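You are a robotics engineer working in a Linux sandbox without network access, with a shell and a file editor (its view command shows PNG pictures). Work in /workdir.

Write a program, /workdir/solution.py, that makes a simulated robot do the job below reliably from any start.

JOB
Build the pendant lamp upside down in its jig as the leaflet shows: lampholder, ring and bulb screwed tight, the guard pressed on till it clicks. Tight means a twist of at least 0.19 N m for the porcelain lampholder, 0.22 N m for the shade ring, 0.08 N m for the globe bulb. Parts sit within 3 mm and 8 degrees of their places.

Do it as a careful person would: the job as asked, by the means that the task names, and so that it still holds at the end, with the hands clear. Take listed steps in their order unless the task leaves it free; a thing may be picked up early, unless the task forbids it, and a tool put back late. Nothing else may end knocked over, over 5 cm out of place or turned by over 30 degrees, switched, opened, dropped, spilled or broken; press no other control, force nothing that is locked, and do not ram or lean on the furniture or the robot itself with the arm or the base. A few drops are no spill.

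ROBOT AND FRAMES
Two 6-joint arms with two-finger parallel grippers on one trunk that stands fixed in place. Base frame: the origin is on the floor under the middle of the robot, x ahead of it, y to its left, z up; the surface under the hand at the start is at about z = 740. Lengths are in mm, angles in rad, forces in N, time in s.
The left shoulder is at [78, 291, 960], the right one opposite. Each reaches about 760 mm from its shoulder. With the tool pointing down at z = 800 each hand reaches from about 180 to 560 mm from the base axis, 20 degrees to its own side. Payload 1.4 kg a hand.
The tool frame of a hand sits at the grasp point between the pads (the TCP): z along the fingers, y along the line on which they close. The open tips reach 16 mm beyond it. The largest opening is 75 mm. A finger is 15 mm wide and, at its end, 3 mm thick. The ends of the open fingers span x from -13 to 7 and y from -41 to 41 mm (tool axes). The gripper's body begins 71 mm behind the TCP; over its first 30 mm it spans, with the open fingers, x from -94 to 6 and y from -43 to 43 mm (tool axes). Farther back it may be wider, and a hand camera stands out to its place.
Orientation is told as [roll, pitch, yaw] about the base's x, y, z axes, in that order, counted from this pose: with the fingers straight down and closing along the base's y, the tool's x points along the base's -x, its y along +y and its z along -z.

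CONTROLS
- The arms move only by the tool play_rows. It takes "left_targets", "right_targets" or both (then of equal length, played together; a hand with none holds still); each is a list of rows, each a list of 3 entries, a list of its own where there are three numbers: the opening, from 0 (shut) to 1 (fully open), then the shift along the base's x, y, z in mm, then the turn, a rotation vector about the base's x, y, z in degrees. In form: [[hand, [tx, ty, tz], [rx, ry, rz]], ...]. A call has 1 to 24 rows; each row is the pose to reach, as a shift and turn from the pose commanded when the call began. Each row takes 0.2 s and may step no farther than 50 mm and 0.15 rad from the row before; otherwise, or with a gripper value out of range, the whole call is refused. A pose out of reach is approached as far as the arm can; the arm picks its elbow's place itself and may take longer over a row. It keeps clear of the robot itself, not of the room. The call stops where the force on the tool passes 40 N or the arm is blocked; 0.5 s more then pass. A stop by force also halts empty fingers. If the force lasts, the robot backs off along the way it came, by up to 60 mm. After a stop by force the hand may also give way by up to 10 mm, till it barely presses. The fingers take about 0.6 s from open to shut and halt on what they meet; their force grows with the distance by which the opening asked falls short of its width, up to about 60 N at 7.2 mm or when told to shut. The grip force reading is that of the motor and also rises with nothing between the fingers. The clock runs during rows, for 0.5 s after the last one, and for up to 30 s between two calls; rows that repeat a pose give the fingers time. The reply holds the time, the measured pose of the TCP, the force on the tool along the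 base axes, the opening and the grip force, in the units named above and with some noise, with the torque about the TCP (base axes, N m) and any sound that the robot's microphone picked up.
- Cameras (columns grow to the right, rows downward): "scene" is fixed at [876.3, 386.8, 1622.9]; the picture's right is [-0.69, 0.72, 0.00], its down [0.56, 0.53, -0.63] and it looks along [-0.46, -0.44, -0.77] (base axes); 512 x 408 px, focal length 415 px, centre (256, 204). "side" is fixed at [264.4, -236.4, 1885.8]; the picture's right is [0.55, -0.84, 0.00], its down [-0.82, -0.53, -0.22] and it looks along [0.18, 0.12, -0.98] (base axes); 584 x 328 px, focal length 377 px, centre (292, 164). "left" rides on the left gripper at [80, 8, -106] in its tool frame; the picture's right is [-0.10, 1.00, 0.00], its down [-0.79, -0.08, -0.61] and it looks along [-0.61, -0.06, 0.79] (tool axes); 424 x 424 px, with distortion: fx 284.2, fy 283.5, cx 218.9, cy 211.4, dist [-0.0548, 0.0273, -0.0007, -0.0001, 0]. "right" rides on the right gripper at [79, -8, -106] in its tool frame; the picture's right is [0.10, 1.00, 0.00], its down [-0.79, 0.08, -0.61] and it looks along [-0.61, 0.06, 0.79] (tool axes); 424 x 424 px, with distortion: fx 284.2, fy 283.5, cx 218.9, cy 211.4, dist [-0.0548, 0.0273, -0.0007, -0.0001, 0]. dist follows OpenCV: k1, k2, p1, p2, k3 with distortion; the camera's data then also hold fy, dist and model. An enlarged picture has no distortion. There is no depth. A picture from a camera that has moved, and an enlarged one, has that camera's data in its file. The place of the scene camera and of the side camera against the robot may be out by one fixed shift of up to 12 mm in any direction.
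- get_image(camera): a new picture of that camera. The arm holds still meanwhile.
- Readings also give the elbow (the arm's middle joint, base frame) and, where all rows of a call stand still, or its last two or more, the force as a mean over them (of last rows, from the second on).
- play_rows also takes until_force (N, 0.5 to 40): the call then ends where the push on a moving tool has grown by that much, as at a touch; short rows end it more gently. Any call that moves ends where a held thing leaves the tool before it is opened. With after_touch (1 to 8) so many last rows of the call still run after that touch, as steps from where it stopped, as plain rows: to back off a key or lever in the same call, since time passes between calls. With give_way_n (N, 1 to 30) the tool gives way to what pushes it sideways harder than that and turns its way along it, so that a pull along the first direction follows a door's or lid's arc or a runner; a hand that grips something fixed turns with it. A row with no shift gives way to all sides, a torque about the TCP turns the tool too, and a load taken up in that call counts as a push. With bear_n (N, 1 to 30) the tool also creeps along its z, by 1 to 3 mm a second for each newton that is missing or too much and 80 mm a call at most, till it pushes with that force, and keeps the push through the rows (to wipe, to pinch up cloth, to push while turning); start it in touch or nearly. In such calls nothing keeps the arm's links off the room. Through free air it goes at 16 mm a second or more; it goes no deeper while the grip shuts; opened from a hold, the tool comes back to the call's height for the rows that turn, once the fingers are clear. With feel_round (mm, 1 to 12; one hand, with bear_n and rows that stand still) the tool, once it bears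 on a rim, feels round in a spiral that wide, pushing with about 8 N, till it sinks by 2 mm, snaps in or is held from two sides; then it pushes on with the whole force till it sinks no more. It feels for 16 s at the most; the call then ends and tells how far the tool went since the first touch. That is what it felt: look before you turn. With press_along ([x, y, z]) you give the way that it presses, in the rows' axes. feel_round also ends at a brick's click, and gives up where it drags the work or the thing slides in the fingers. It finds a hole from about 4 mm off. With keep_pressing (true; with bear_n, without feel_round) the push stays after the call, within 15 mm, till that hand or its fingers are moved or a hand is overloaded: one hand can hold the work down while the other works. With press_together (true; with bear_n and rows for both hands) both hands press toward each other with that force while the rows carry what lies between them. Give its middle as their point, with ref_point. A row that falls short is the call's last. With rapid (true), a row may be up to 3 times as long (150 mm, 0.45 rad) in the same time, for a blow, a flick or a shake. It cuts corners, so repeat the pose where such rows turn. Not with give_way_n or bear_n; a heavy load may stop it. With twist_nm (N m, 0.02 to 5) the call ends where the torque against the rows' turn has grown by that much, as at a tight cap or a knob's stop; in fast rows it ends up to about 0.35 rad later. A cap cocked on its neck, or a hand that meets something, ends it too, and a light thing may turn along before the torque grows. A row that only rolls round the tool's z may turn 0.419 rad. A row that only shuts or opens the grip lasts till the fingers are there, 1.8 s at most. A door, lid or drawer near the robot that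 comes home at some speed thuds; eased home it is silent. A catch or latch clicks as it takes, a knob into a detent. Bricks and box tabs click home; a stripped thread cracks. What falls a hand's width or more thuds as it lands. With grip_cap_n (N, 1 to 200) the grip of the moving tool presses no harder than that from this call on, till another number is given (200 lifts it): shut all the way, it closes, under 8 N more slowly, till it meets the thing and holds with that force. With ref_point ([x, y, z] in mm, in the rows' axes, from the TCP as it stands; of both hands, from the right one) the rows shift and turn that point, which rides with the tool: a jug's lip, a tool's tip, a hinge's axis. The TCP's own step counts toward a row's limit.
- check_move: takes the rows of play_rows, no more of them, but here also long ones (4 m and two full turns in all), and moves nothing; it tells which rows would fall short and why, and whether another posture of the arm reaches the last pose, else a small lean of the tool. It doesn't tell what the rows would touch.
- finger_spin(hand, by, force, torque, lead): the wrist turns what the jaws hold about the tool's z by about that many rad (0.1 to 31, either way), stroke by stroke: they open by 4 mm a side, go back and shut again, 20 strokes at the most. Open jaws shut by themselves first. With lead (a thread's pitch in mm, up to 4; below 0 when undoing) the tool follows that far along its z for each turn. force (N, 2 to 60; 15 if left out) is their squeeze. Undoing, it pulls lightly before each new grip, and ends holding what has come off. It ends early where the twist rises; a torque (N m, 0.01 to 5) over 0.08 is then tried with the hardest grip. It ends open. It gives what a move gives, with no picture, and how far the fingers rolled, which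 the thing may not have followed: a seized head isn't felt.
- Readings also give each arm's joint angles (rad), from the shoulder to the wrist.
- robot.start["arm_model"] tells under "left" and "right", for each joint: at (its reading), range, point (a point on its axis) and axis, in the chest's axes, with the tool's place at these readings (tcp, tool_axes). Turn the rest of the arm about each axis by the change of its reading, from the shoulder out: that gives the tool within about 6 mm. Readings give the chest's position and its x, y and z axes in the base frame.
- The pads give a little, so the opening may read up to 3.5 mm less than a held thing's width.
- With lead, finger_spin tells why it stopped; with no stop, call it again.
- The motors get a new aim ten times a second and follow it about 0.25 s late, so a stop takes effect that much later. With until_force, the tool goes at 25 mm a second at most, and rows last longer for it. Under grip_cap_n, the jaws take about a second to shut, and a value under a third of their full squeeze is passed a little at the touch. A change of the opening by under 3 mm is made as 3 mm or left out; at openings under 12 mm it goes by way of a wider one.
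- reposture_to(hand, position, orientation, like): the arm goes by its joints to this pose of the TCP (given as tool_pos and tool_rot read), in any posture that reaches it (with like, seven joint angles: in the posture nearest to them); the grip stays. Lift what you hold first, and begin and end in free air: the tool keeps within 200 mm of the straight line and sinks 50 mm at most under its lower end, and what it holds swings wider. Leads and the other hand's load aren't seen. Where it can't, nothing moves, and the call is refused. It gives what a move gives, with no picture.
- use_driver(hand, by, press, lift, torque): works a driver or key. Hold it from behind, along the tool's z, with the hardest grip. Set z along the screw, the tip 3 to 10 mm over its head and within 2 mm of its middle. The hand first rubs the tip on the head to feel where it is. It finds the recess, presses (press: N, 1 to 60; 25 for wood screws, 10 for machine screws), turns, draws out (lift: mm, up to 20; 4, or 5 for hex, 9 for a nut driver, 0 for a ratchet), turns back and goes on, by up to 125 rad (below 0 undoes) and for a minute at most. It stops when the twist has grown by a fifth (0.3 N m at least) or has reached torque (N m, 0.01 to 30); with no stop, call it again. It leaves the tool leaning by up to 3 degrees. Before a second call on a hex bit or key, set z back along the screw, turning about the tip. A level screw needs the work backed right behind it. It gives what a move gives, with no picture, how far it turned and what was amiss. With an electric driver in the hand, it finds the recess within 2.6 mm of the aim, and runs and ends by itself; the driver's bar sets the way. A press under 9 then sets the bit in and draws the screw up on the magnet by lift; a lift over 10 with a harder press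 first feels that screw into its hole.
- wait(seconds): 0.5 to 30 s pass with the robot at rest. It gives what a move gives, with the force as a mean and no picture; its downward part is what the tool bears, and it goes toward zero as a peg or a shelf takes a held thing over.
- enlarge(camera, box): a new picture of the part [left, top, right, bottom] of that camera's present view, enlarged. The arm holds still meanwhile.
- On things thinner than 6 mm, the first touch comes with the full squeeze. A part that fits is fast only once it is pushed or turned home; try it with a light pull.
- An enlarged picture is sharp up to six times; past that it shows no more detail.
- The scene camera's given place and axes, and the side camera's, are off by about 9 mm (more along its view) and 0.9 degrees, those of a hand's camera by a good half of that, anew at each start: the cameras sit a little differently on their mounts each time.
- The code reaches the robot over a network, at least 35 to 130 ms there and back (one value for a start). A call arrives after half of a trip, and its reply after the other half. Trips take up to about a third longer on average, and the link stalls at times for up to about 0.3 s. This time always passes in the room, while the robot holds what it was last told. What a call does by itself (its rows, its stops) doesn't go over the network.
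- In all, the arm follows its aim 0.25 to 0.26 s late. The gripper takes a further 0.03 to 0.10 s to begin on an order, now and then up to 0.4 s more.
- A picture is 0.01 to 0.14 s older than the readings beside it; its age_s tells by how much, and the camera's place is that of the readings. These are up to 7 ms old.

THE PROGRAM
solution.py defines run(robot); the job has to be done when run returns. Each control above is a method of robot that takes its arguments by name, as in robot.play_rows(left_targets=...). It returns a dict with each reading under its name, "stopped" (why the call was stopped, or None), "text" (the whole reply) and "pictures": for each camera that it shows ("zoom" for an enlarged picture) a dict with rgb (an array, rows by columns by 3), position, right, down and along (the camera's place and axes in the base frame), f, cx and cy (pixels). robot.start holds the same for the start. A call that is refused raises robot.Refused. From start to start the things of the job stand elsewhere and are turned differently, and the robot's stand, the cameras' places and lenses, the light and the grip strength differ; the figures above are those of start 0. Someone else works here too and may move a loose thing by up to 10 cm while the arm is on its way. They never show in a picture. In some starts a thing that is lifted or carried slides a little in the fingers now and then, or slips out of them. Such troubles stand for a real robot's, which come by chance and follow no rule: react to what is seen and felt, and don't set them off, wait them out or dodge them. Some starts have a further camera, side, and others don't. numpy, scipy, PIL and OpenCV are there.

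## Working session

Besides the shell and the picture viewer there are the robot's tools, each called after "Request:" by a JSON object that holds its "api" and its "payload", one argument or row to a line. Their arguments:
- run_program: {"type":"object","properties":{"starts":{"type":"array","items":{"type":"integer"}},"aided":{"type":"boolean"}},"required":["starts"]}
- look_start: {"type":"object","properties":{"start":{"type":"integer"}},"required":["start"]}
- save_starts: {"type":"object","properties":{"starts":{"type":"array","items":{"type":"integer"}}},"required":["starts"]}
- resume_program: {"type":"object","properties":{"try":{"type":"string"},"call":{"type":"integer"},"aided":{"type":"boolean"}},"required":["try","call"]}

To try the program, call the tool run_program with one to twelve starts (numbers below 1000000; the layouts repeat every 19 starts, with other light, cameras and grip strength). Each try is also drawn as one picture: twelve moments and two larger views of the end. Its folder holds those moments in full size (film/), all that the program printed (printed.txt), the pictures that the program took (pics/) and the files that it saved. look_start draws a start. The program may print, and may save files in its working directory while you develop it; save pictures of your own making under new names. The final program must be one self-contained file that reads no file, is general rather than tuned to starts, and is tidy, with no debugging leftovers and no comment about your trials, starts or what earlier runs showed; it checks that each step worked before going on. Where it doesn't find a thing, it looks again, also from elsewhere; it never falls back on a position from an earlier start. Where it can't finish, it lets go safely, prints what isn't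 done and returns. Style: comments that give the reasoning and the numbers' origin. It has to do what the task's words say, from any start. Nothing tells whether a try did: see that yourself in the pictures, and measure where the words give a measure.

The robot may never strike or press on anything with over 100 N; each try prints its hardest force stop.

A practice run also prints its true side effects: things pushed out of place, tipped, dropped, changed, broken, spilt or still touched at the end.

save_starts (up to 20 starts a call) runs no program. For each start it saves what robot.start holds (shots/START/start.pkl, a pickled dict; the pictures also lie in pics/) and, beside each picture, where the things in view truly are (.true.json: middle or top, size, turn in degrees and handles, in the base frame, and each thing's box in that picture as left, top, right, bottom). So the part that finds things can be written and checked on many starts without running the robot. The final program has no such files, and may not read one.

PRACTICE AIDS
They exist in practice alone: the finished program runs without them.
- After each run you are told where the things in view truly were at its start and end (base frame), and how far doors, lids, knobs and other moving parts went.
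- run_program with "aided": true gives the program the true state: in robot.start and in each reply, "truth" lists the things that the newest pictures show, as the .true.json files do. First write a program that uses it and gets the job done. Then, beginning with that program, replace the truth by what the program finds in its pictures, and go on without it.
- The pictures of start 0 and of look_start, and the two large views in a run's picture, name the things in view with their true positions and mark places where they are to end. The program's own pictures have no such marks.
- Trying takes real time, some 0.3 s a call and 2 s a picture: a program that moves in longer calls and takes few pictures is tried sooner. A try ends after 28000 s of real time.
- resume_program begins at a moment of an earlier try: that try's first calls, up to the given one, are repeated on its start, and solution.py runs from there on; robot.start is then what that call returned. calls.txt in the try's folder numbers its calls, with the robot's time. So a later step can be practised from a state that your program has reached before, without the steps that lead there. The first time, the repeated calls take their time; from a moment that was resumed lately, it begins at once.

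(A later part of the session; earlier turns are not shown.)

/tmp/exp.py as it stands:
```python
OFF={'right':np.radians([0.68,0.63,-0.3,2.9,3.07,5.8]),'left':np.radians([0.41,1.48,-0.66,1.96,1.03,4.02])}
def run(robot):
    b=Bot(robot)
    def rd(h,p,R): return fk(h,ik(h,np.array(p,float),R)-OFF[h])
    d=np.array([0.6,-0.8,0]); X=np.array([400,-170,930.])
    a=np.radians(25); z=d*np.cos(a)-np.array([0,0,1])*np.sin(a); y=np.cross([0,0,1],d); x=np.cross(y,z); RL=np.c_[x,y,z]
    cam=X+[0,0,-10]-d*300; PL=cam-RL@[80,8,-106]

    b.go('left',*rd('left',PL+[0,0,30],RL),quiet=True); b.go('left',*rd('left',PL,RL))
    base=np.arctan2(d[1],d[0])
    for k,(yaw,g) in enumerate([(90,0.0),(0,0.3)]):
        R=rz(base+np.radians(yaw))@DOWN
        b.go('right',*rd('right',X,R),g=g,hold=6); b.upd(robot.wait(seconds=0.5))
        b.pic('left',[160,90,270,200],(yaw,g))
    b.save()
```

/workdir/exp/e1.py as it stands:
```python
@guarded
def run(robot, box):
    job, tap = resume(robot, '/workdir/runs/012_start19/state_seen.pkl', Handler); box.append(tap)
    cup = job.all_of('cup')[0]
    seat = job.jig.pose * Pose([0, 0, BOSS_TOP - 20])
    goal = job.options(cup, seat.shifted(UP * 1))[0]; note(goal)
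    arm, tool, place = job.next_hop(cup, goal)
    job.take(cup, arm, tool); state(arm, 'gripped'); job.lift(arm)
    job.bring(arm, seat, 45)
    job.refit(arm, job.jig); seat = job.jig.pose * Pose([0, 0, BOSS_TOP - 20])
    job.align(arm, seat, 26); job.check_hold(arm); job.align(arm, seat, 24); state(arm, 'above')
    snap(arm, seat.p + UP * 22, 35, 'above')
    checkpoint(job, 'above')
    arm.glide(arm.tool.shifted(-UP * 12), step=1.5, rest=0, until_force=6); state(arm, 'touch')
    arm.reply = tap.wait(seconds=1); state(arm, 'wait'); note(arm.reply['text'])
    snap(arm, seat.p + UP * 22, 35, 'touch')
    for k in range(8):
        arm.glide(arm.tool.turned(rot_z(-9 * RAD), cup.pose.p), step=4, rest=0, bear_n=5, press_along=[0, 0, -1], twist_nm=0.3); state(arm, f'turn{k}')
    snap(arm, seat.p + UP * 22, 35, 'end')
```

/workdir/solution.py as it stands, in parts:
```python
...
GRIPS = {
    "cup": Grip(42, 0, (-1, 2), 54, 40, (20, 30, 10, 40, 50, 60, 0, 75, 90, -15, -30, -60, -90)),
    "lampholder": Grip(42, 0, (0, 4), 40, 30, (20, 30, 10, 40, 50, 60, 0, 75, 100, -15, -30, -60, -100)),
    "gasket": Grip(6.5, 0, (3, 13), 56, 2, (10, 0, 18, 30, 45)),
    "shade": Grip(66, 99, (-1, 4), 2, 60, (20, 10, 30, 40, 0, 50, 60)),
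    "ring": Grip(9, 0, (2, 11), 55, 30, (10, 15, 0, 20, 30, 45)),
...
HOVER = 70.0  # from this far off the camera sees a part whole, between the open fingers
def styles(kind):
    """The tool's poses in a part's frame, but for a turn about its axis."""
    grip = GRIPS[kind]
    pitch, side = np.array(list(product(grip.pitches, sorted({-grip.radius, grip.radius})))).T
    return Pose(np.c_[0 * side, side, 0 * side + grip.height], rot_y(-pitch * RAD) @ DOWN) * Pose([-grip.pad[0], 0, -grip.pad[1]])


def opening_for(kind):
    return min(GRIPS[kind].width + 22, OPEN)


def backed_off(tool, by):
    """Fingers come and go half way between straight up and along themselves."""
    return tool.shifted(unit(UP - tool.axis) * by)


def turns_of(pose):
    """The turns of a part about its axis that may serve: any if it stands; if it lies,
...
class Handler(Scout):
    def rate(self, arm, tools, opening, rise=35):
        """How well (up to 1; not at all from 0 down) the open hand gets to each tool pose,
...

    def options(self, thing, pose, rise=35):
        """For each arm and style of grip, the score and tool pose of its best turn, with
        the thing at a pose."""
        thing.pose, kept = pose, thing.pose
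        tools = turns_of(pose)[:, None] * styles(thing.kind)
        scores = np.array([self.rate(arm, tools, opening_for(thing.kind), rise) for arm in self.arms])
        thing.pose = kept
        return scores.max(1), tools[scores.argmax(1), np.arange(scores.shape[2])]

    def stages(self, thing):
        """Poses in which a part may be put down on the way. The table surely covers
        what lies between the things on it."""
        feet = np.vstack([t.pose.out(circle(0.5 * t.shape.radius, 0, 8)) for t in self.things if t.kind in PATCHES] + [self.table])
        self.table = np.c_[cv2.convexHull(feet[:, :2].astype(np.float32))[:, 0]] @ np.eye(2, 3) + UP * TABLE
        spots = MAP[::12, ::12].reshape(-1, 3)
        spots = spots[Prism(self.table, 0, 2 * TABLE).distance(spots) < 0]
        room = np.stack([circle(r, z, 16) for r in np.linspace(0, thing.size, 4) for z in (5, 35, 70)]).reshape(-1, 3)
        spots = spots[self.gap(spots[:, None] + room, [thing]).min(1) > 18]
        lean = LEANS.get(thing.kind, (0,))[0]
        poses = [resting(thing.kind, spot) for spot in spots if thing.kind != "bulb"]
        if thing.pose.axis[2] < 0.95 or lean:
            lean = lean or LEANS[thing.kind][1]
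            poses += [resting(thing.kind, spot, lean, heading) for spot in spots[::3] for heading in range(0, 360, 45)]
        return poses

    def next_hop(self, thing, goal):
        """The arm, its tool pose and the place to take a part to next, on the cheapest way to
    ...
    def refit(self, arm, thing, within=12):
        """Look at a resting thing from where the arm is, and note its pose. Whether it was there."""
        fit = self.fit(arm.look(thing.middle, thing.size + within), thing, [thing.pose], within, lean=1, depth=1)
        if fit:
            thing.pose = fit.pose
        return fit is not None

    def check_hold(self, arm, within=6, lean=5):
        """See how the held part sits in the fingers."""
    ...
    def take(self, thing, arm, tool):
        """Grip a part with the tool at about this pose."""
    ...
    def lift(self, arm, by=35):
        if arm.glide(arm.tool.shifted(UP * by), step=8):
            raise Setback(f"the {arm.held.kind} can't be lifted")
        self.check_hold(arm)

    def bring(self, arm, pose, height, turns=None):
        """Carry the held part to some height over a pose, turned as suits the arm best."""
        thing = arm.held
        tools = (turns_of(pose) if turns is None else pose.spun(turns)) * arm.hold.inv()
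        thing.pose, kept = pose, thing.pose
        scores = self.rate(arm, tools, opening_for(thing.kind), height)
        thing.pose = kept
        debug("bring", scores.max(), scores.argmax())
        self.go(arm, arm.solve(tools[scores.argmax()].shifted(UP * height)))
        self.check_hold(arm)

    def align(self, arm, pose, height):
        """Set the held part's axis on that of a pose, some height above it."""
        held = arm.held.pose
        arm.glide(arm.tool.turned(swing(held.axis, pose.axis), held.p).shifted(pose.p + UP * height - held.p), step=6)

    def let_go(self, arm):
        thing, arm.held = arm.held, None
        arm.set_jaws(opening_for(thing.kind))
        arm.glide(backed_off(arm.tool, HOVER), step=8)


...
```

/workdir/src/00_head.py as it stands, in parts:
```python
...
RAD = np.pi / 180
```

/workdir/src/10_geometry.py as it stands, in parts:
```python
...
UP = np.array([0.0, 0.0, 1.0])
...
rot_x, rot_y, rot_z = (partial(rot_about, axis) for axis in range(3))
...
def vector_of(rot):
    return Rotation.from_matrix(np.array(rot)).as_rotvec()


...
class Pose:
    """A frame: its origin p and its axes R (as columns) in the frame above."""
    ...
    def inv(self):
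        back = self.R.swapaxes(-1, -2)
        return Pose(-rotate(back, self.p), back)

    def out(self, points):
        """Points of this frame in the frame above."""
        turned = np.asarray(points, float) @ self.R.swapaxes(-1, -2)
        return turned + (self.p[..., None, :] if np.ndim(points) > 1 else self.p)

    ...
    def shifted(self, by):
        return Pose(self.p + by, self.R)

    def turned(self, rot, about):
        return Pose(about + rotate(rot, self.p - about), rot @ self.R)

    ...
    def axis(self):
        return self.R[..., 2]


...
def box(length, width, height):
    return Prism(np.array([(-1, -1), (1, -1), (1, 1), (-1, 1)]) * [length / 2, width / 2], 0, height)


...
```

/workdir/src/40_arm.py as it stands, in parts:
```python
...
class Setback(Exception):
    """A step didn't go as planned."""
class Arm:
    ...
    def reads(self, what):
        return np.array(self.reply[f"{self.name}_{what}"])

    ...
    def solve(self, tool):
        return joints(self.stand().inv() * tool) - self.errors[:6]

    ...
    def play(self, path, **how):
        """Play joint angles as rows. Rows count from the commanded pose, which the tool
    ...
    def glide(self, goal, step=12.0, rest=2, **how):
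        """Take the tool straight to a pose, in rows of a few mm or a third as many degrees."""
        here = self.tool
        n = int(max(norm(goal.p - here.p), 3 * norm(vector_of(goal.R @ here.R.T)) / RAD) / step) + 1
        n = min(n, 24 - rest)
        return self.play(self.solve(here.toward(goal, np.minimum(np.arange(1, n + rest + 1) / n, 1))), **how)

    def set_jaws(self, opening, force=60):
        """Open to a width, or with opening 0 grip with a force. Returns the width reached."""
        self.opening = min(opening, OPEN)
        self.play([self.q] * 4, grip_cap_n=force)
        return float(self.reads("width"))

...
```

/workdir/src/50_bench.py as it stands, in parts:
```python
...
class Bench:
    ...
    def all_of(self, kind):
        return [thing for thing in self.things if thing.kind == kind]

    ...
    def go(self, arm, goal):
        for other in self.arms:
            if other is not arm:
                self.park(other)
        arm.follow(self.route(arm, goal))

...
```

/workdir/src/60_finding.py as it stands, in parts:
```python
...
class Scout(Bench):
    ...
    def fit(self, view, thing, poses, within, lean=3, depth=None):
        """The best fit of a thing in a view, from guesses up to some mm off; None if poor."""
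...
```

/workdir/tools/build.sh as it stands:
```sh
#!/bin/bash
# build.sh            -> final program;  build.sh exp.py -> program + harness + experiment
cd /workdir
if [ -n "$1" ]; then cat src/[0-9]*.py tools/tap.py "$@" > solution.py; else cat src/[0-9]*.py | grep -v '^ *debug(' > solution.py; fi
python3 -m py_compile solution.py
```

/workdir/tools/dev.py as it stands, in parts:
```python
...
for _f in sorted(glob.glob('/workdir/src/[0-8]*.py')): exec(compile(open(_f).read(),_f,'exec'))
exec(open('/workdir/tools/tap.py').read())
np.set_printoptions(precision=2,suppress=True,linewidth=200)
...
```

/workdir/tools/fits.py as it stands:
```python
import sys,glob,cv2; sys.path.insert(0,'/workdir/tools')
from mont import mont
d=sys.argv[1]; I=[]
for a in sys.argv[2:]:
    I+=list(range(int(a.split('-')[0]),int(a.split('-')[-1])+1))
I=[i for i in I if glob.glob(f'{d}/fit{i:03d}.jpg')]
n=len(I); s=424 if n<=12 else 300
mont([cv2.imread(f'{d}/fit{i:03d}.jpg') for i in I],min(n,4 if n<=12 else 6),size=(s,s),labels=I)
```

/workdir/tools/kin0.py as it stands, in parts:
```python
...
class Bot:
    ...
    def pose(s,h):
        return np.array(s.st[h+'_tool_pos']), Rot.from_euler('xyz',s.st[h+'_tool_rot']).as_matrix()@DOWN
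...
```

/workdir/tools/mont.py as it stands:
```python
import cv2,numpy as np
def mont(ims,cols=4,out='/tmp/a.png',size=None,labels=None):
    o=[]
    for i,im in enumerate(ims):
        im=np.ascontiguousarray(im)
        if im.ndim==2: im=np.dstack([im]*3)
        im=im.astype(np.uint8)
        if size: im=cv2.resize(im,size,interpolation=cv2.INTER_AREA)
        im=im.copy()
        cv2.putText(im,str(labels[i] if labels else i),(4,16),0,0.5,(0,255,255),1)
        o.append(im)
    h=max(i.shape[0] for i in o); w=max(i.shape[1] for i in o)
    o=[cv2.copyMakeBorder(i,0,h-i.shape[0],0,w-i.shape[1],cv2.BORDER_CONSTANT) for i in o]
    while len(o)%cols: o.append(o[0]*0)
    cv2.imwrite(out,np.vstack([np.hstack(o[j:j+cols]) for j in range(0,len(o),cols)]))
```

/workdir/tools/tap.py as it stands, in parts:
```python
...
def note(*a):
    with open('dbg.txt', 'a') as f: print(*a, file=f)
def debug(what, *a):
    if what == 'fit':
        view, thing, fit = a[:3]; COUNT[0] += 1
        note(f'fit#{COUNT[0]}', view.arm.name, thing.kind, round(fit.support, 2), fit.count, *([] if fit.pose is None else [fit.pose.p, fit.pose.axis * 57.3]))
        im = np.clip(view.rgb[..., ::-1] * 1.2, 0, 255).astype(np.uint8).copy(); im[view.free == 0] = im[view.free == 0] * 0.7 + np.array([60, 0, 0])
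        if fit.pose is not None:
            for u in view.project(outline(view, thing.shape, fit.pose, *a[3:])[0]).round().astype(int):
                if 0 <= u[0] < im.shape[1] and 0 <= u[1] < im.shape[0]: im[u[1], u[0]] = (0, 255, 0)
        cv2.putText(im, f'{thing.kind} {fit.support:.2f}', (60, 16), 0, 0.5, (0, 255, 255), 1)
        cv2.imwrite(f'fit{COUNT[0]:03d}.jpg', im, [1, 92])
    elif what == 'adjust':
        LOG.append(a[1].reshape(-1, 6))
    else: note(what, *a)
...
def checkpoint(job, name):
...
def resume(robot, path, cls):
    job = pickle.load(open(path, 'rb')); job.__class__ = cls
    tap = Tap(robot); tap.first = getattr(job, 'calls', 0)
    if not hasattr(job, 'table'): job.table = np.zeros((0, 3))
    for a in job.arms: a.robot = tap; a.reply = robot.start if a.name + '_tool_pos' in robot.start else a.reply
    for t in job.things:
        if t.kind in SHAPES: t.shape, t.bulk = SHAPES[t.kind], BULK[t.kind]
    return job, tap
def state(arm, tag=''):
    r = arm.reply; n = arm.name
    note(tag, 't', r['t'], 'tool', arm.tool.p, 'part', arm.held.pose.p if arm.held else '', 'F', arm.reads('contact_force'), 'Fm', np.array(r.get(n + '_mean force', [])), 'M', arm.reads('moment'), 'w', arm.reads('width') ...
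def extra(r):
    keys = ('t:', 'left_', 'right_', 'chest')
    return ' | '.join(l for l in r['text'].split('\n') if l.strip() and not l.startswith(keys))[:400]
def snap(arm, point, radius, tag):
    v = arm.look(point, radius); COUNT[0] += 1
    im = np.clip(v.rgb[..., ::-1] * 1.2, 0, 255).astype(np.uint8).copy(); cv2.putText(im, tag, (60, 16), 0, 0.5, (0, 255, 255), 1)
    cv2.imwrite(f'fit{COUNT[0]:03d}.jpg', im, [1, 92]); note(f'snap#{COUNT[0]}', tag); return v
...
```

View /tmp/a.png

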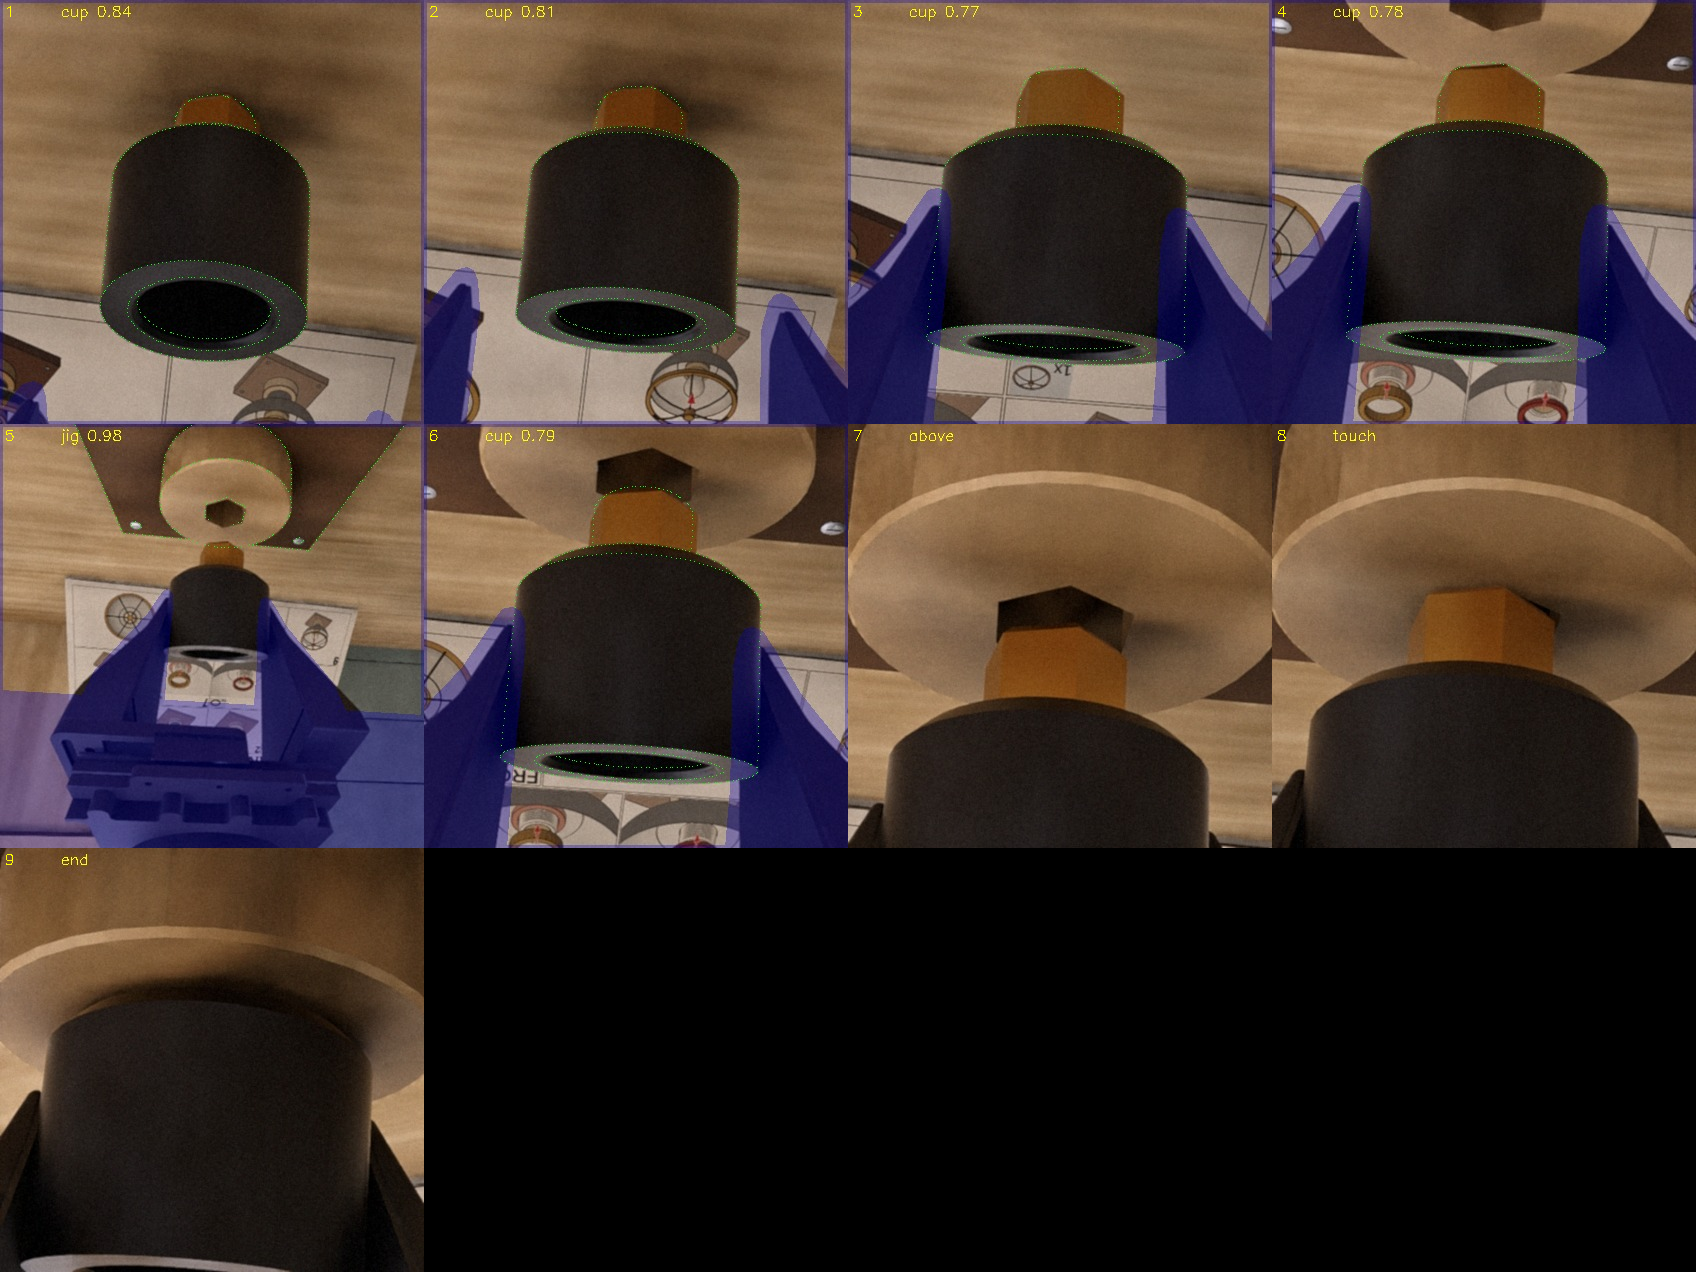

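```bash
cd /workdir
python3 - <<'E'
p='/workdir/src/70_handling.py'; s=open(p).read()
old=s[s.index('    def options('):s.index('    def stages(')]
new='''    def ratings(self, arm, thing, pose, holds, rise=35, span=0):
        """The tool poses for a thing at a pose, by turn and by hold (the tool's pose in the
        thing's frame), and their scores. With a span the hand must also be able to turn
        the thing clockwise by so many degrees."""
        thing.pose, kept = pose, thing.pose
        tools = turns_of(pose)[:, None] * holds
        scores = self.rate(arm, tools, opening_for(thing.kind), rise)
        thing.pose = kept
        return tools, np.min([np.roll(scores, k, 0) for k in range(span // 10 + 1)], 0)

    def options(self, thing, pose, rise=35, span=0):
        """For each arm and style of grip, the score and tool pose of its best turn."""
        tools, scores = zip(*(self.ratings(arm, thing, pose, styles(thing.kind), rise, span) for arm in self.arms))
        scores = np.array(scores)
        return scores.max(1), tools[0][scores.argmax(1), np.arange(scores.shape[2])]

'''
s=s.replace(old,new)
old=s[s.index('    def bring('):s.index('    def align(')]
new='''    def bring(self, arm, pose, height, span=0):
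        """Carry the held part to some height over a pose, turned as suits the arm best."""
        tools, scores = self.ratings(arm, arm.held, pose, arm.hold.inv(), height, span)
        debug("bring", scores.max(), scores.argmax())
        self.go(arm, arm.solve(tools[scores.argmax(), 0].shifted(UP * height)))
        self.check_hold(arm)

'''
s=s.replace(old,new)
s+='''
    def set_down(self, arm, pose):
        self.bring(arm, pose, 35)
        self.align(arm, pose, 4)
        arm.glide(arm.tool, rest=4, bear_n=3, press_along=[0, 0, -1])
        debug("set down", arm.held.pose.p - pose.p, arm.reads("contact_force"))
        self.let_go(arm)

    def fetch(self, thing, pose, rise, span=0):
        """Get a part into a hand that can put it at a pose. Returns that arm."""
        goal = self.options(thing, pose, rise, span)[0]
        for _ in range(5):
            arm, tool, place = self.next_hop(thing, goal)
            self.take(thing, arm, tool)
            self.lift(arm)
            if place is None:
                return arm
            self.set_down(arm, place)
        raise Setback(f"the {thing.kind} gets no nearer")
'''
open(p,'w').write(s)
p='/workdir/tools/tap.py'; s=open(p).read()
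s=s.replace("keys = ('t:', 'left_', 'right_', 'chest')","keys = ('t:', 'left_', 'right_', 'chest', 'right joints', 'left joints', 'stopped')")
s=s.replace("fit.count, *(","int(fit.count), *(")
s=s.replace("'stop', r['stopped'], extra(r))","'stop', r['stopped'] and r['stopped'][8:70], extra(r))")
open(p,'w').write(s)
E
cat > exp/e2.py <<'E'
@guarded
def run(robot, box):
    job, tap = resume(robot, '/workdir/runs/013_start19/state_above.pkl', Handler); box.append(tap)
    arm = job.builder; cup = arm.held
    for k in range(8):
        arm.glide(arm.tool.turned(rot_z(-9 * RAD), cup.pose.p), step=4, rest=0, bear_n=5, press_along=[0, 0, -1], twist_nm=0.3); state(arm, f'turn{k}')
        if cup.pose.p[2] < 772: break
    arm.glide(arm.tool, rest=4, bear_n=8, press_along=[0, 0, -1]); state(arm, 'home')
    job.let_go(arm); job.refit(arm, cup)
    holder = job.all_of('lampholder')[0]
    seat = Pose(cup.pose.p + UP * (60 - 15.5))
    note(job.options(holder, seat, 45, 120)[0])
    arm = job.fetch(holder, seat, 45, 120)
    job.bring(arm, seat, 45, 120)
    job.refit(arm, cup); seat = Pose(cup.pose.p + UP * (60 - 15.5))
    job.align(arm, seat, 21); job.check_hold(arm); job.align(arm, seat, 19); state(arm, 'above')
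    snap(arm, seat.p + UP * 22, 40, 'above')
    checkpoint(job, 'holder_above')
    arm.glide(arm.tool, rest=6, bear_n=5, press_along=[0, 0, -1]); state(arm, 'touch')
    snap(arm, seat.p + UP * 22, 40, 'touch')
    for k in range(6):
        arm.glide(arm.tool.turned(rot_z(-20 * RAD), holder.pose.p), step=12, rest=0, bear_n=5, press_along=[0, 0, -1], twist_nm=0.3); state(arm, f'turn{k}')
    snap(arm, seat.p + UP * 22, 40, 'end')
E
tools/build.sh exp/e2.py
```

```text
(no output)
```

Request:
{"api": "resume_program", "payload": {
  "try": "013_start19",
  "call": 132
}}

```text
start 19: the program ran to its end; ended at 370 s after 35 calls; force stops 0; side effects: lamp holder is still touched; picture: runs/014_start19/film.png
truly, at the start (base frame, mm): socket cup middle [639.0, -94.0, 770.0], turned 78.0 degrees; shade gasket middle [409.0, -232.0, 744.0], turned 119.0 degrees; dome shade middle [618.0, 181.0, 777.0], turned 174.0 degrees; shade gasket middle [363.0, -524.0, 744.0], turned -69.0 degrees; porcelain lampholder middle [445.0, 287.0, 769.0], turned 33.0 degrees; shade ring middle [354.0, -641.0, 747.0], turned -98.0 degrees; globe bulb middle [464.0, -32.0, 759.0], turned 37.0 degrees; wire guard middle [533.0, -555.0, 771.0], turned -175.0 degrees; parts block middle [355.0, 30.0, 755.0], turned -90.0 degrees
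truly, at the end (base frame, mm): socket cup middle [511.0, -221.0, 794.0], turned 30.0 degrees; shade gasket middle [409.0, -232.0, 744.0], turned 119.0 degrees; dome shade middle [618.0, 181.0, 777.0], turned 174.0 degrees; shade gasket middle [363.0, -524.0, 744.0], turned -69.0 degrees; porcelain lampholder middle [515.0, -223.0, 841.0], turned -96.0 degrees; shade ring middle [354.0, -641.0, 747.0], turned -98.0 degrees; globe bulb middle [464.0, -32.0, 759.0], turned 37.0 degrees; wire guard middle [533.0, -555.0, 771.0], turned -175.0 degrees; parts block middle [355.0, 30.0, 755.0], turned -90.0 degrees; lamp leaflet middle [831.0, -209.0, 873.0], turned -94.0 degrees; oak floor sample middle [350.0, 820.0, 748.0], turned -98.0 degrees
```

```bash
cd /workdir && cat runs/014_start19/dbg.txt | cut -c1-250; python3 tools/fits.py runs/014_start19 1-12
```

```text
turn0 t 315.3 tool [ 503.33 -223.14  820.58] part [ 505.56 -222.45  778.03] F [-5.2 -1.1  3.2] Fm [] M [0.   0.03 0.02] w 52.6 35.4 stop None 
turn1 t 317.7 tool [ 503.65 -223.73  820.27] part [ 506.03 -223.93  777.73] F [-4.6 -0.8  7. ] Fm [] M [0.01 0.12 0.06] w 52.6 35.4 stop None 
turn2 t 319.7 tool [ 503.68 -223.24  820.24] part [ 506.05 -224.03  777.7 ] F [-5.6 -2.2  5.4] Fm [] M [0.02 0.09 0.05] w 52.6 35.1 stop None 
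turn3 t 321.7 tool [ 503.86 -222.96  819.55] part [ 506.13 -224.17  777.02] F [-5.9 -1.1  6.1] Fm [] M [0.09 0.03 0.  ] w 52.6 35.4 stop None 
turn4 t 323.7 tool [ 504.12 -220.93  815.53] part [ 506.26 -222.04  772.98] F [-3.6 -1.5 -1. ] Fm [] M [ 0.04 -0.04  0.  ] w 52.6 35.6 stop None 
turn5 t 326.0 tool [ 503.79 -221.85  804.  ] part [ 505.55 -224.13  761.49] F [-1.6 -1.1  1.5] Fm [] M [ 0.24 -0.49  0.44] w 52.6 35.5 stop in row 7 (right hand): the torque grew by the amount asked; th 
home t 327.6 tool [ 504.   -222.26  802.82] part [ 505.86 -224.77  760.32] F [-2.   0.4  9.2] Fm [-2.29  0.87  8.75] M [ 0.3  -0.01  0.16] w 52.6 35.3 stop None 
fit#1 right cup 0.86 316 [ 505.19 -221.11  762.03] [-0.04  0.34 57.3 ]
[[-0.6  -0.6  -0.6  -0.6  -0.6  -0.6  -0.6  -0.6  -3.96 -0.8  -1.27 -2.18 -2.79]
 [ 0.9   1.    0.52  1.    1.    1.   -0.6   0.48 -3.82 -1.02 -1.4  -2.19 -3.38]]
hop lampholder right 60 1.7258541109736094 None
fit#2 right lampholder 0.78 287 [443.32 285.11 742.26] [-0.01 -0.75 57.3 ]
fit#3 right lampholder 0.8 258 [441.6  286.25 742.55] [ 0.04 -0.44 57.3 ]
grip lampholder 38.9 28.1 [ 0.25 -0.55 -1.89]
fit#4 right lampholder 0.84 235 [440.05 282.1  773.4 ] [ 0.88  0.99 57.28]
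hold lampholder [-1.91 -0.41  1.99] [-1.91  0.34  3.5 ] [ 0.29  0.76 57.29]
bring 1.0 35
fit#5 right lampholder 0.88 236 [ 504.02 -219.79  853.75] [ 0.14 -0.07 57.3 ]
hold lampholder [-1.43 -0.48  2.15] [-1.91 -0.41  1.99] [ 0.06 -0.01 57.3 ]
fit#6 right cup 0.84 194 [ 505.68 -223.54  760.77] [ 0.06  0.07 57.3 ]
fit#7 right lampholder 0.87 236 [ 507.17 -223.86  827.07] [-0.21 -0.05 57.3 ]
hold lampholder [-1.79 -0.31  2.23] [-1.43 -0.48  2.15] [-0.04  0.   57.3 ]
above t 357.5 tool [ 504.15 -225.84  865.79] part [ 505.57 -223.27  824.27] F [0.  0.2 0. ] Fm [ 0.36 -0.28  0.07] M [-0.07  0.02 -0.01] w 38.9 28.4 stop None 
snap#8 above
CHECKPOINT holder_above after call 158
touch t 359.6 tool [ 504.63 -224.59  859.88] part [ 506.17 -221.19  818.41] F [-2.5 -2.2  5.2] Fm [-2.8  -1.79  5.06] M [-0.04  0.11  0.  ] w 38.9 28.1 stop None 
snap#9 touch
turn0 t 361.3 tool [ 503.28 -224.87  851.39] part [ 505.57 -222.6   809.88] F [ 5.1 -2.8 -1.2] Fm [] M [0.02 0.07 0.13] w 38.9 28.4 stop None 
turn1 t 363.1 tool [ 506.78 -221.04  850.54] part [ 510.98 -219.24  809.16] F [-7.8 -4.1 10. ] Fm [] M [-0.02  0.26  0.07] w 38.6 27.8 stop None 
turn2 t 364.7 tool [ 507.34 -221.05  851.21] part [ 511.93 -221.1   809.84] F [-4.2 -1.1  4.7] Fm [] M [-0.11  0.03  0.15] w 38.6 27.6 stop None 
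turn3 t 366.5 tool [ 508.21 -221.46  850.7 ] part [ 512.87 -223.23  809.37] F [-6.  -2.6  7.1] Fm [] M [-0.1   0.05  0.09] w 38.6 27.1 stop None 
turn4 t 368.5 tool [ 508.35 -222.81  850.44] part [ 512.18 -226.22  809.13] F [-5.5 -0.8  4.9] Fm [] M [-0.31 -0.18  0.05] w 38.6 27.4 stop None 
turn5 t 370.1 tool [ 507.77 -223.12  850.06] part [ 510.29 -227.86  808.77] F [-6.3 -3.2  6.9] Fm [] M [-0.24 -0.07  0.05] w 38.6 27.0 stop None 
snap#10 end
```

View /tmp/a.png

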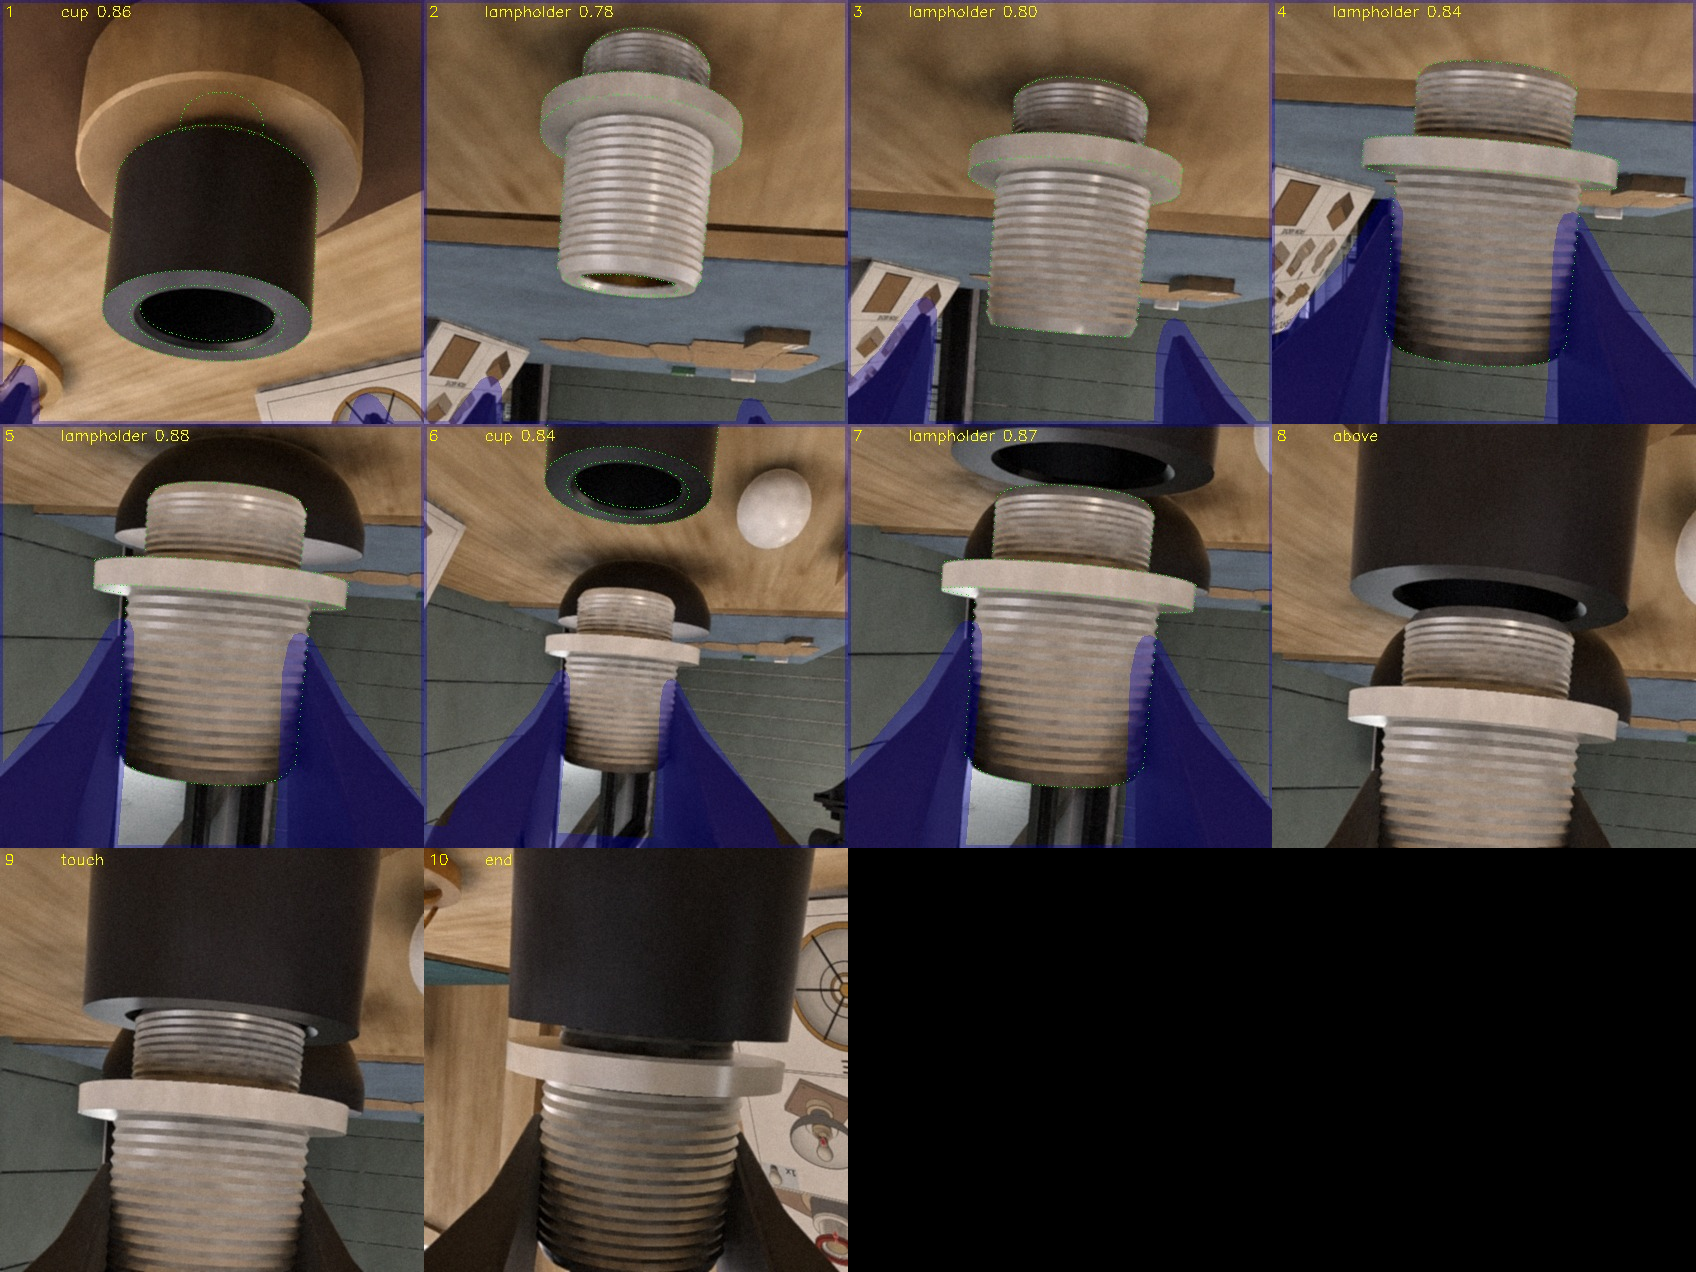

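```bash
cd /workdir
cat > exp/e3.py <<'E'
def turn_test(job, arm, thing, axis, force, strokes, step=30, span=120, stop=0.6):
    total = 0
    for s in range(strokes):
        goal, tools = job.options(thing, thing.pose, 5, span)
        a = job.arms.index(arm); style = (goal[a] - np.linspace(0, 0.5, goal.shape[1])).argmax(); tool = tools[a, style]
        if s == 0:
            note('style', GRIPS[thing.kind].pitches[style], goal[a]); job.go(arm, arm.solve(backed_off(tool, HOVER)))
        else:
            arm.play(arm.solve(arm.tool.turned(rot_z(np.linspace(0, span, 19)[1:] * RAD), axis)))
            tool = start.shifted(UP * (thing.pose.p[2] - z0))
        if s == 0: start, z0 = tool, thing.pose.p[2]; arm.glide(backed_off(tool, 20))
        arm.glide(tool); arm.glide(tool)
        if s % 3 == 0: job.refit(arm, thing, 4)
        arm.set_jaws(0, force); arm.held, arm.hold = thing, arm.tool.inv() * thing.pose; R0 = arm.tool.R
        line = f'{s} M0 {arm.reads("moment")[2]:.2f} |'
        for k in range(span // step):
            arm.play(arm.solve(arm.tool.turned(rot_z(-np.minimum(np.arange(1, 9) / 6, 1) * step * RAD), axis)))
            line += f' {vector_of(arm.tool.R @ R0.T)[2] / RAD:.0f}d {arm.reads("moment")[2]:.2f} {thing.pose.p - axis} {extra(arm.reply)};'
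            if arm.reads("moment")[2] > stop: break
        note(line); arm.held = None
        if arm.reads("moment")[2] > stop: return
        arm.set_jaws(GRIPS[thing.kind].width + 12)
@guarded
def run(robot, box):
    job, tap = resume(robot, '/workdir/runs/014_start19/state_holder_above.pkl', Handler); box.append(tap)
    np.set_printoptions(precision=1)
    arm = job.builder; holder = arm.held; cup = job.all_of('cup')[0]
    seat = Pose(cup.pose.p + UP * (60 - 15.5))
    for h in (40, 30, 22, 15, 8, 3):
        job.align(arm, seat, h); state(arm, f'h{h}')
    job.let_go(arm); job.refit(arm, holder); job.refit(arm, cup)
    checkpoint(job, 'holder_in')
    turn_test(job, arm, holder, seat.p, 15, 12)
    snap(arm, seat.p + UP * 22, 40, 'end')
E
tools/build.sh exp/e3.py
```

```text
(no output)
```

Request:
{"api": "resume_program", "payload": {
  "try": "014_start19",
  "call": 158
}}

```text
start 19: the program ran to its end; ended at 606 s after 124 calls; force stops 0; side effects: none; picture: runs/015_start19/film.png
truly, at the start (base frame, mm): socket cup middle [639.0, -94.0, 770.0], turned 78.0 degrees; shade gasket middle [409.0, -232.0, 744.0], turned 119.0 degrees; dome shade middle [618.0, 181.0, 777.0], turned 174.0 degrees; shade gasket middle [363.0, -524.0, 744.0], turned -69.0 degrees; porcelain lampholder middle [445.0, 287.0, 769.0], turned 33.0 degrees; shade ring middle [354.0, -641.0, 747.0], turned -98.0 degrees; globe bulb middle [464.0, -32.0, 759.0], turned 37.0 degrees; wire guard middle [533.0, -555.0, 771.0], turned -175.0 degrees; parts block middle [355.0, 30.0, 755.0], turned -90.0 degrees
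truly, at the end (base frame, mm): socket cup middle [510.0, -220.0, 792.0], turned 24.0 degrees; shade gasket middle [409.0, -232.0, 744.0], turned 119.0 degrees; dome shade middle [618.0, 181.0, 777.0], turned 174.0 degrees; shade gasket middle [363.0, -524.0, 744.0], turned -69.0 degrees; porcelain lampholder middle [510.0, -220.0, 835.0], turned 21.0 degrees; shade ring middle [354.0, -641.0, 747.0], turned -98.0 degrees; globe bulb middle [464.0, -32.0, 759.0], turned 37.0 degrees; wire guard middle [533.0, -555.0, 771.0], turned -175.0 degrees; parts block middle [355.0, 30.0, 755.0], turned -90.0 degrees; lamp leaflet middle [831.0, -209.0, 873.0], turned -94.0 degrees; oak floor sample middle [350.0, 820.0, 748.0], turned -98.0 degrees
```

```bash
cd /workdir && cat runs/015_start19/dbg.txt | cut -c1-250
```

```text
h40 t 359.4 tool [ 504.6 -226.6  885.7] part [ 505.9 -224.1  844.2] F [-6.   3.2 -1.2] Fm [-0.8  1.3 -2.8] M [-0.1  0.  -0.1] w 38.9 29.0 stop None 
h30 t 360.8 tool [ 503.9 -225.3  877.3] part [ 505.1 -222.7  835.8] F [ 2.  -0.6 -0.2] Fm [ 2.5 -1.3 -0.6] M [-0.  0. -0.] w 38.9 27.9 stop None 
h22 t 362.2 tool [ 504.7 -226.1  869.6] part [ 505.9 -223.5  828.1] F [-1.5  0.8  0. ] Fm [-1.9  0.5  0.7] M [-0.  0.  0.] w 38.9 27.9 stop None 
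h15 t 363.6 tool [ 504.6 -225.2  861.5] part [ 505.9 -222.8  820. ] F [-2.5  0.4 -1.4] Fm [-3.4  0.7  0.4] M [0. 0. 0.] w 38.9 28.3 stop None 
h8 t 365.0 tool [ 504.6 -225.2  859.4] part [ 506.3 -221.7  817.9] F [-0.4 -2.4  4.8] Fm [ 0.3 -3.1  5.1] M [-0.1  0.1 -0. ] w 38.9 28.8 stop None 
h3 t 366.4 tool [ 505.  -225.2  858. ] part [ 506.3 -221.4  816.6] F [-5.8 -5.4 11.9] Fm [-7.7 -4.8 11.6] M [0.  0.1 0. ] w 38.9 28.5 stop None 
fit#1 right lampholder 0.24 305 [ 499.3 -245.6  815. ] [ 0.2 -1.  57.3]
fit#2 right cup 0.79 128 [ 506.1 -225.2  760.8] [ 0.  -0.1 57.3]
CHECKPOINT holder_in after call 168
style 30 [ 0.8  1.   0.4  1.   1.   1.  -0.6  0.4 -3.8 -1.  -1.4 -2.2 -3.4]
fit#3 right lampholder 0.87 340 [ 505.8 -222.6  811.4] [-0.3 -1.4 57.3]
0 M0 -0.01 | -30d 0.07 [0.7 1.4 6.1] ; -59d 0.07 [0.7 0.1 5.9] ; -89d 0.09 [ 0.3 -0.1  6.2] ; -119d 0.07 [-0.4 -0.   6.1] ;
1 M0 0.03 | -30d 0.04 [-0.1  0.5  5.8] ; -59d 0.07 [ 0.6 -0.4  5.6] ; -89d 0.08 [ 0.7 -0.1  5.9] ; -119d 0.08 [ 0.3 -0.   5.3] ;
2 M0 -0.03 | -29d 0.04 [0.5 0.2 4.9] ; -59d 0.05 [ 1.1 -0.3  4.9] ; -90d 0.11 [0.5 0.1 5.2] ; -119d 0.08 [-0.2 -1.   5. ] ;
fit#4 right lampholder 0.89 337 [ 506.  -222.9  809.3] [-0.3 -1.3 57.3]
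3 M0 0.00 | -29d 0.10 [0.6 0.9 4. ] ; -60d 0.09 [ 0.7 -0.1  3.6] ; -89d 0.12 [ 0.4 -0.   3.8] ; -119d 0.07 [-0.1 -0.1  3.9] ;
4 M0 -0.03 | -29d 0.10 [0.5 1.3 3.6] ; -59d 0.06 [0.5 0.1 3.4] ; -90d 0.10 [ 0.1 -0.8  3.1] ; -120d 0.07 [-0.5  0.2  3.3] ;
5 M0 -0.02 | -29d 0.09 [0.3 0.6 3.2] ; -59d 0.06 [ 0.6 -0.1  3.2] ; -89d 0.06 [ 0.4 -0.3  3.2] ; -120d 0.07 [-0.5  0.5  3.4] ;
fit#5 right lampholder 0.9 353 [ 506.3 -224.2  808.3] [-0.3 -1.1 57.3]
6 M0 0.02 | -29d 0.07 [0.9 0.1 2.9] ; -59d 0.08 [ 0.7 -1.1  2.7] ; -89d 0.07 [ 0.4 -1.1  2.7] ; -120d 0.09 [-0.8 -0.   2.7] ;
7 M0 0.03 | -30d 0.05 [-0.8  0.4  2.3] ; -60d 0.09 [-0.6  0.9  2.1] ; -90d 0.10 [-0.8  1.4  2.1] ; -120d 0.06 [-0.7  1.6  1.9] ;
8 M0 0.01 | -29d 0.07 [0.4 1.8 1.3] ; -60d -0.01 [1.6 1.4 1.1] ; -89d 0.08 [2.1 0.5 1.2] ; -118d 0.27 [ 2.1 -0.7  1.4] ;
fit#6 right lampholder 0.89 347 [ 505.8 -222.5  806.3] [-0.3 -1.3 57.3]
9 M0 0.07 | -29d 0.21 [5.8 2.7 1.1] ; -58d 0.28 [ 5.3 -0.8  1.3] ; -89d 0.11 [11.  -2.7  2.6] ; -120d 0.23 [ 8.7 -8.6  2.8] ;
10 M0 -0.04 | -29d 0.15 [ 7.3 -8.8  2.5] ; -58d 0.22 [ -0.9 -12.2   2.5] ; -89d 0.20 [-4.6 -9.8  2.8] ; -118d 0.21 [-10.4  -5.    2.9] ;
11 M0 0.01 | -28d 0.21 [-7.2  2.7  2.8] ; -58d 0.19 [-6.1  5.6  3.5] ; -88d 0.21 [-5.7  9.   3.6] ; -118d 0.17 [-0.3 11.2  4.2] ;
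snap#7 end
```

```bash
cd /workdir
python3 - <<'E'
s=open('/workdir/exp/e3.py').read()
s=s[:s.index('@guarded')]
open('/workdir/exp/turn.py','w').write(s)
E
cat > exp/e4.py <<'E'
def overload(job, arm, thing, axis, n=16, step=5):
    arm.held = thing; R0 = arm.tool.R
    for k in range(n):
        arm.play(arm.solve(arm.tool.turned(rot_z(-np.minimum(np.arange(1, 6) / 3, 1) * step * RAD), axis)))
        note(k, f'{vector_of(arm.tool.R @ R0.T)[2] / RAD:.1f}d', arm.reads("moment"), arm.reads('mean force'), thing.pose.p - axis, extra(arm.reply), arm.reply['stopped'])
@guarded
def run(robot, box):
    job, tap = resume(robot, '/workdir/runs/015_start19/state_holder_in.pkl', Handler); box.append(tap)
    arm = job.builder; holder = job.all_of('lampholder')[0]; cup = job.all_of('cup')[0]
    holder.pose = Pose([505.8, -222.8, 811.4]); axis = holder.pose.p - UP * 6
    turn_test(job, arm, holder, axis, 60, 12, step=20, stop=0.2)
    checkpoint(job, 'holder_tight')
    overload(job, arm, holder, axis)
E
tools/build.sh exp/turn.py exp/e4.py
```

```text
(no output)
```

Request:
{"api": "resume_program", "payload": {
  "try": "015_start19",
  "call": 168
}}

```text
start 19: the program ran to its end; ended at 594 s after 113 calls; force stops 0; side effects: lamp holder is still touched; picture: runs/016_start19/film.png
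truly, at the start (base frame, mm): socket cup middle [639.0, -94.0, 770.0], turned 78.0 degrees; shade gasket middle [409.0, -232.0, 744.0], turned 119.0 degrees; dome shade middle [618.0, 181.0, 777.0], turned 174.0 degrees; shade gasket middle [363.0, -524.0, 744.0], turned -69.0 degrees; porcelain lampholder middle [445.0, 287.0, 769.0], turned 33.0 degrees; shade ring middle [354.0, -641.0, 747.0], turned -98.0 degrees; globe bulb middle [464.0, -32.0, 759.0], turned 37.0 degrees; wire guard middle [533.0, -555.0, 771.0], turned -175.0 degrees; parts block middle [355.0, 30.0, 755.0], turned -90.0 degrees
truly, at the end (base frame, mm): socket cup middle [510.0, -220.0, 793.0], turned 24.0 degrees; shade gasket middle [409.0, -232.0, 744.0], turned 119.0 degrees; dome shade middle [618.0, 181.0, 777.0], turned 174.0 degrees; shade gasket middle [363.0, -524.0, 744.0], turned -69.0 degrees; porcelain lampholder middle [510.0, -220.0, 836.0], turned 21.0 degrees; shade ring middle [354.0, -641.0, 747.0], turned -98.0 degrees; globe bulb middle [464.0, -32.0, 759.0], turned 37.0 degrees; wire guard middle [533.0, -555.0, 771.0], turned -175.0 degrees; parts block middle [355.0, 30.0, 755.0], turned -90.0 degrees; lamp leaflet middle [831.0, -209.0, 873.0], turned -94.0 degrees; oak floor sample middle [350.0, 820.0, 748.0], turned -98.0 degrees
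EXC
```

```bash
cd /workdir && tail -22 runs/016_start19/dbg.txt | cut -c1-250
```

```text
3 -17.0d [ 0.46 -0.53  1.28] [-6.84 -5.27 -0.02] [-1.19 -1.4   2.15]  None
4 -22.9d [ 0.31 -0.33  0.97] [-7.44 -4.21  0.02] [-2.   -0.24  1.83]  None
5 -27.9d [0.1  0.01 0.74] [-5.99 -2.67 -0.06] [-2.04  0.01  1.56]  None
6 -33.3d [ 0.38 -0.5   0.89] [-7.54 -3.35 -0.1 ] [-1.99  1.14  1.64]  None
7 -37.3d [ 0.3  -1.08  1.3 ] [-10.32  -4.63  -0.29] [-1.97 -0.28  1.76]  None
8 -40.1d [ 0.4  -0.93  1.71] [-9.41 -4.01 -0.43] [-2.59 -1.28  1.87]  None
9 -42.3d [ 0.48 -1.42  1.92] [-3.26  0.66 -0.04] [-2.15 -1.63  1.86]  None
Traceback (most recent call last):
  File "solution.py", line 1332, in run
    try: f(robot, box)
         ~^^^^^^^^^^^^
  File "solution.py", line 1370, in run
    overload(job, arm, holder, axis)
    ~~~~~~~~^^^^^^^^^^^^^^^^^^^^^^^^
  File "solution.py", line 1362, in overload
    note(k, f'{vector_of(arm.tool.R @ R0.T)[2] / RAD:.1f}d', arm.reads("moment"), arm.reads('mean force'), thing.pose.p - axis, extra(arm.reply), arm.reply['stopped'])
                                                                                  ~~~~~~~~~^^^^^^^^^^^^^^
  File "solution.py", line 629, in reads
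    return np.array(self.reply[f"{self.name}_{what}"])
                    ~~~~~~~~~~^^^^^^^^^^^^^^^^^^^^^^^
KeyError: 'right_mean force'
```

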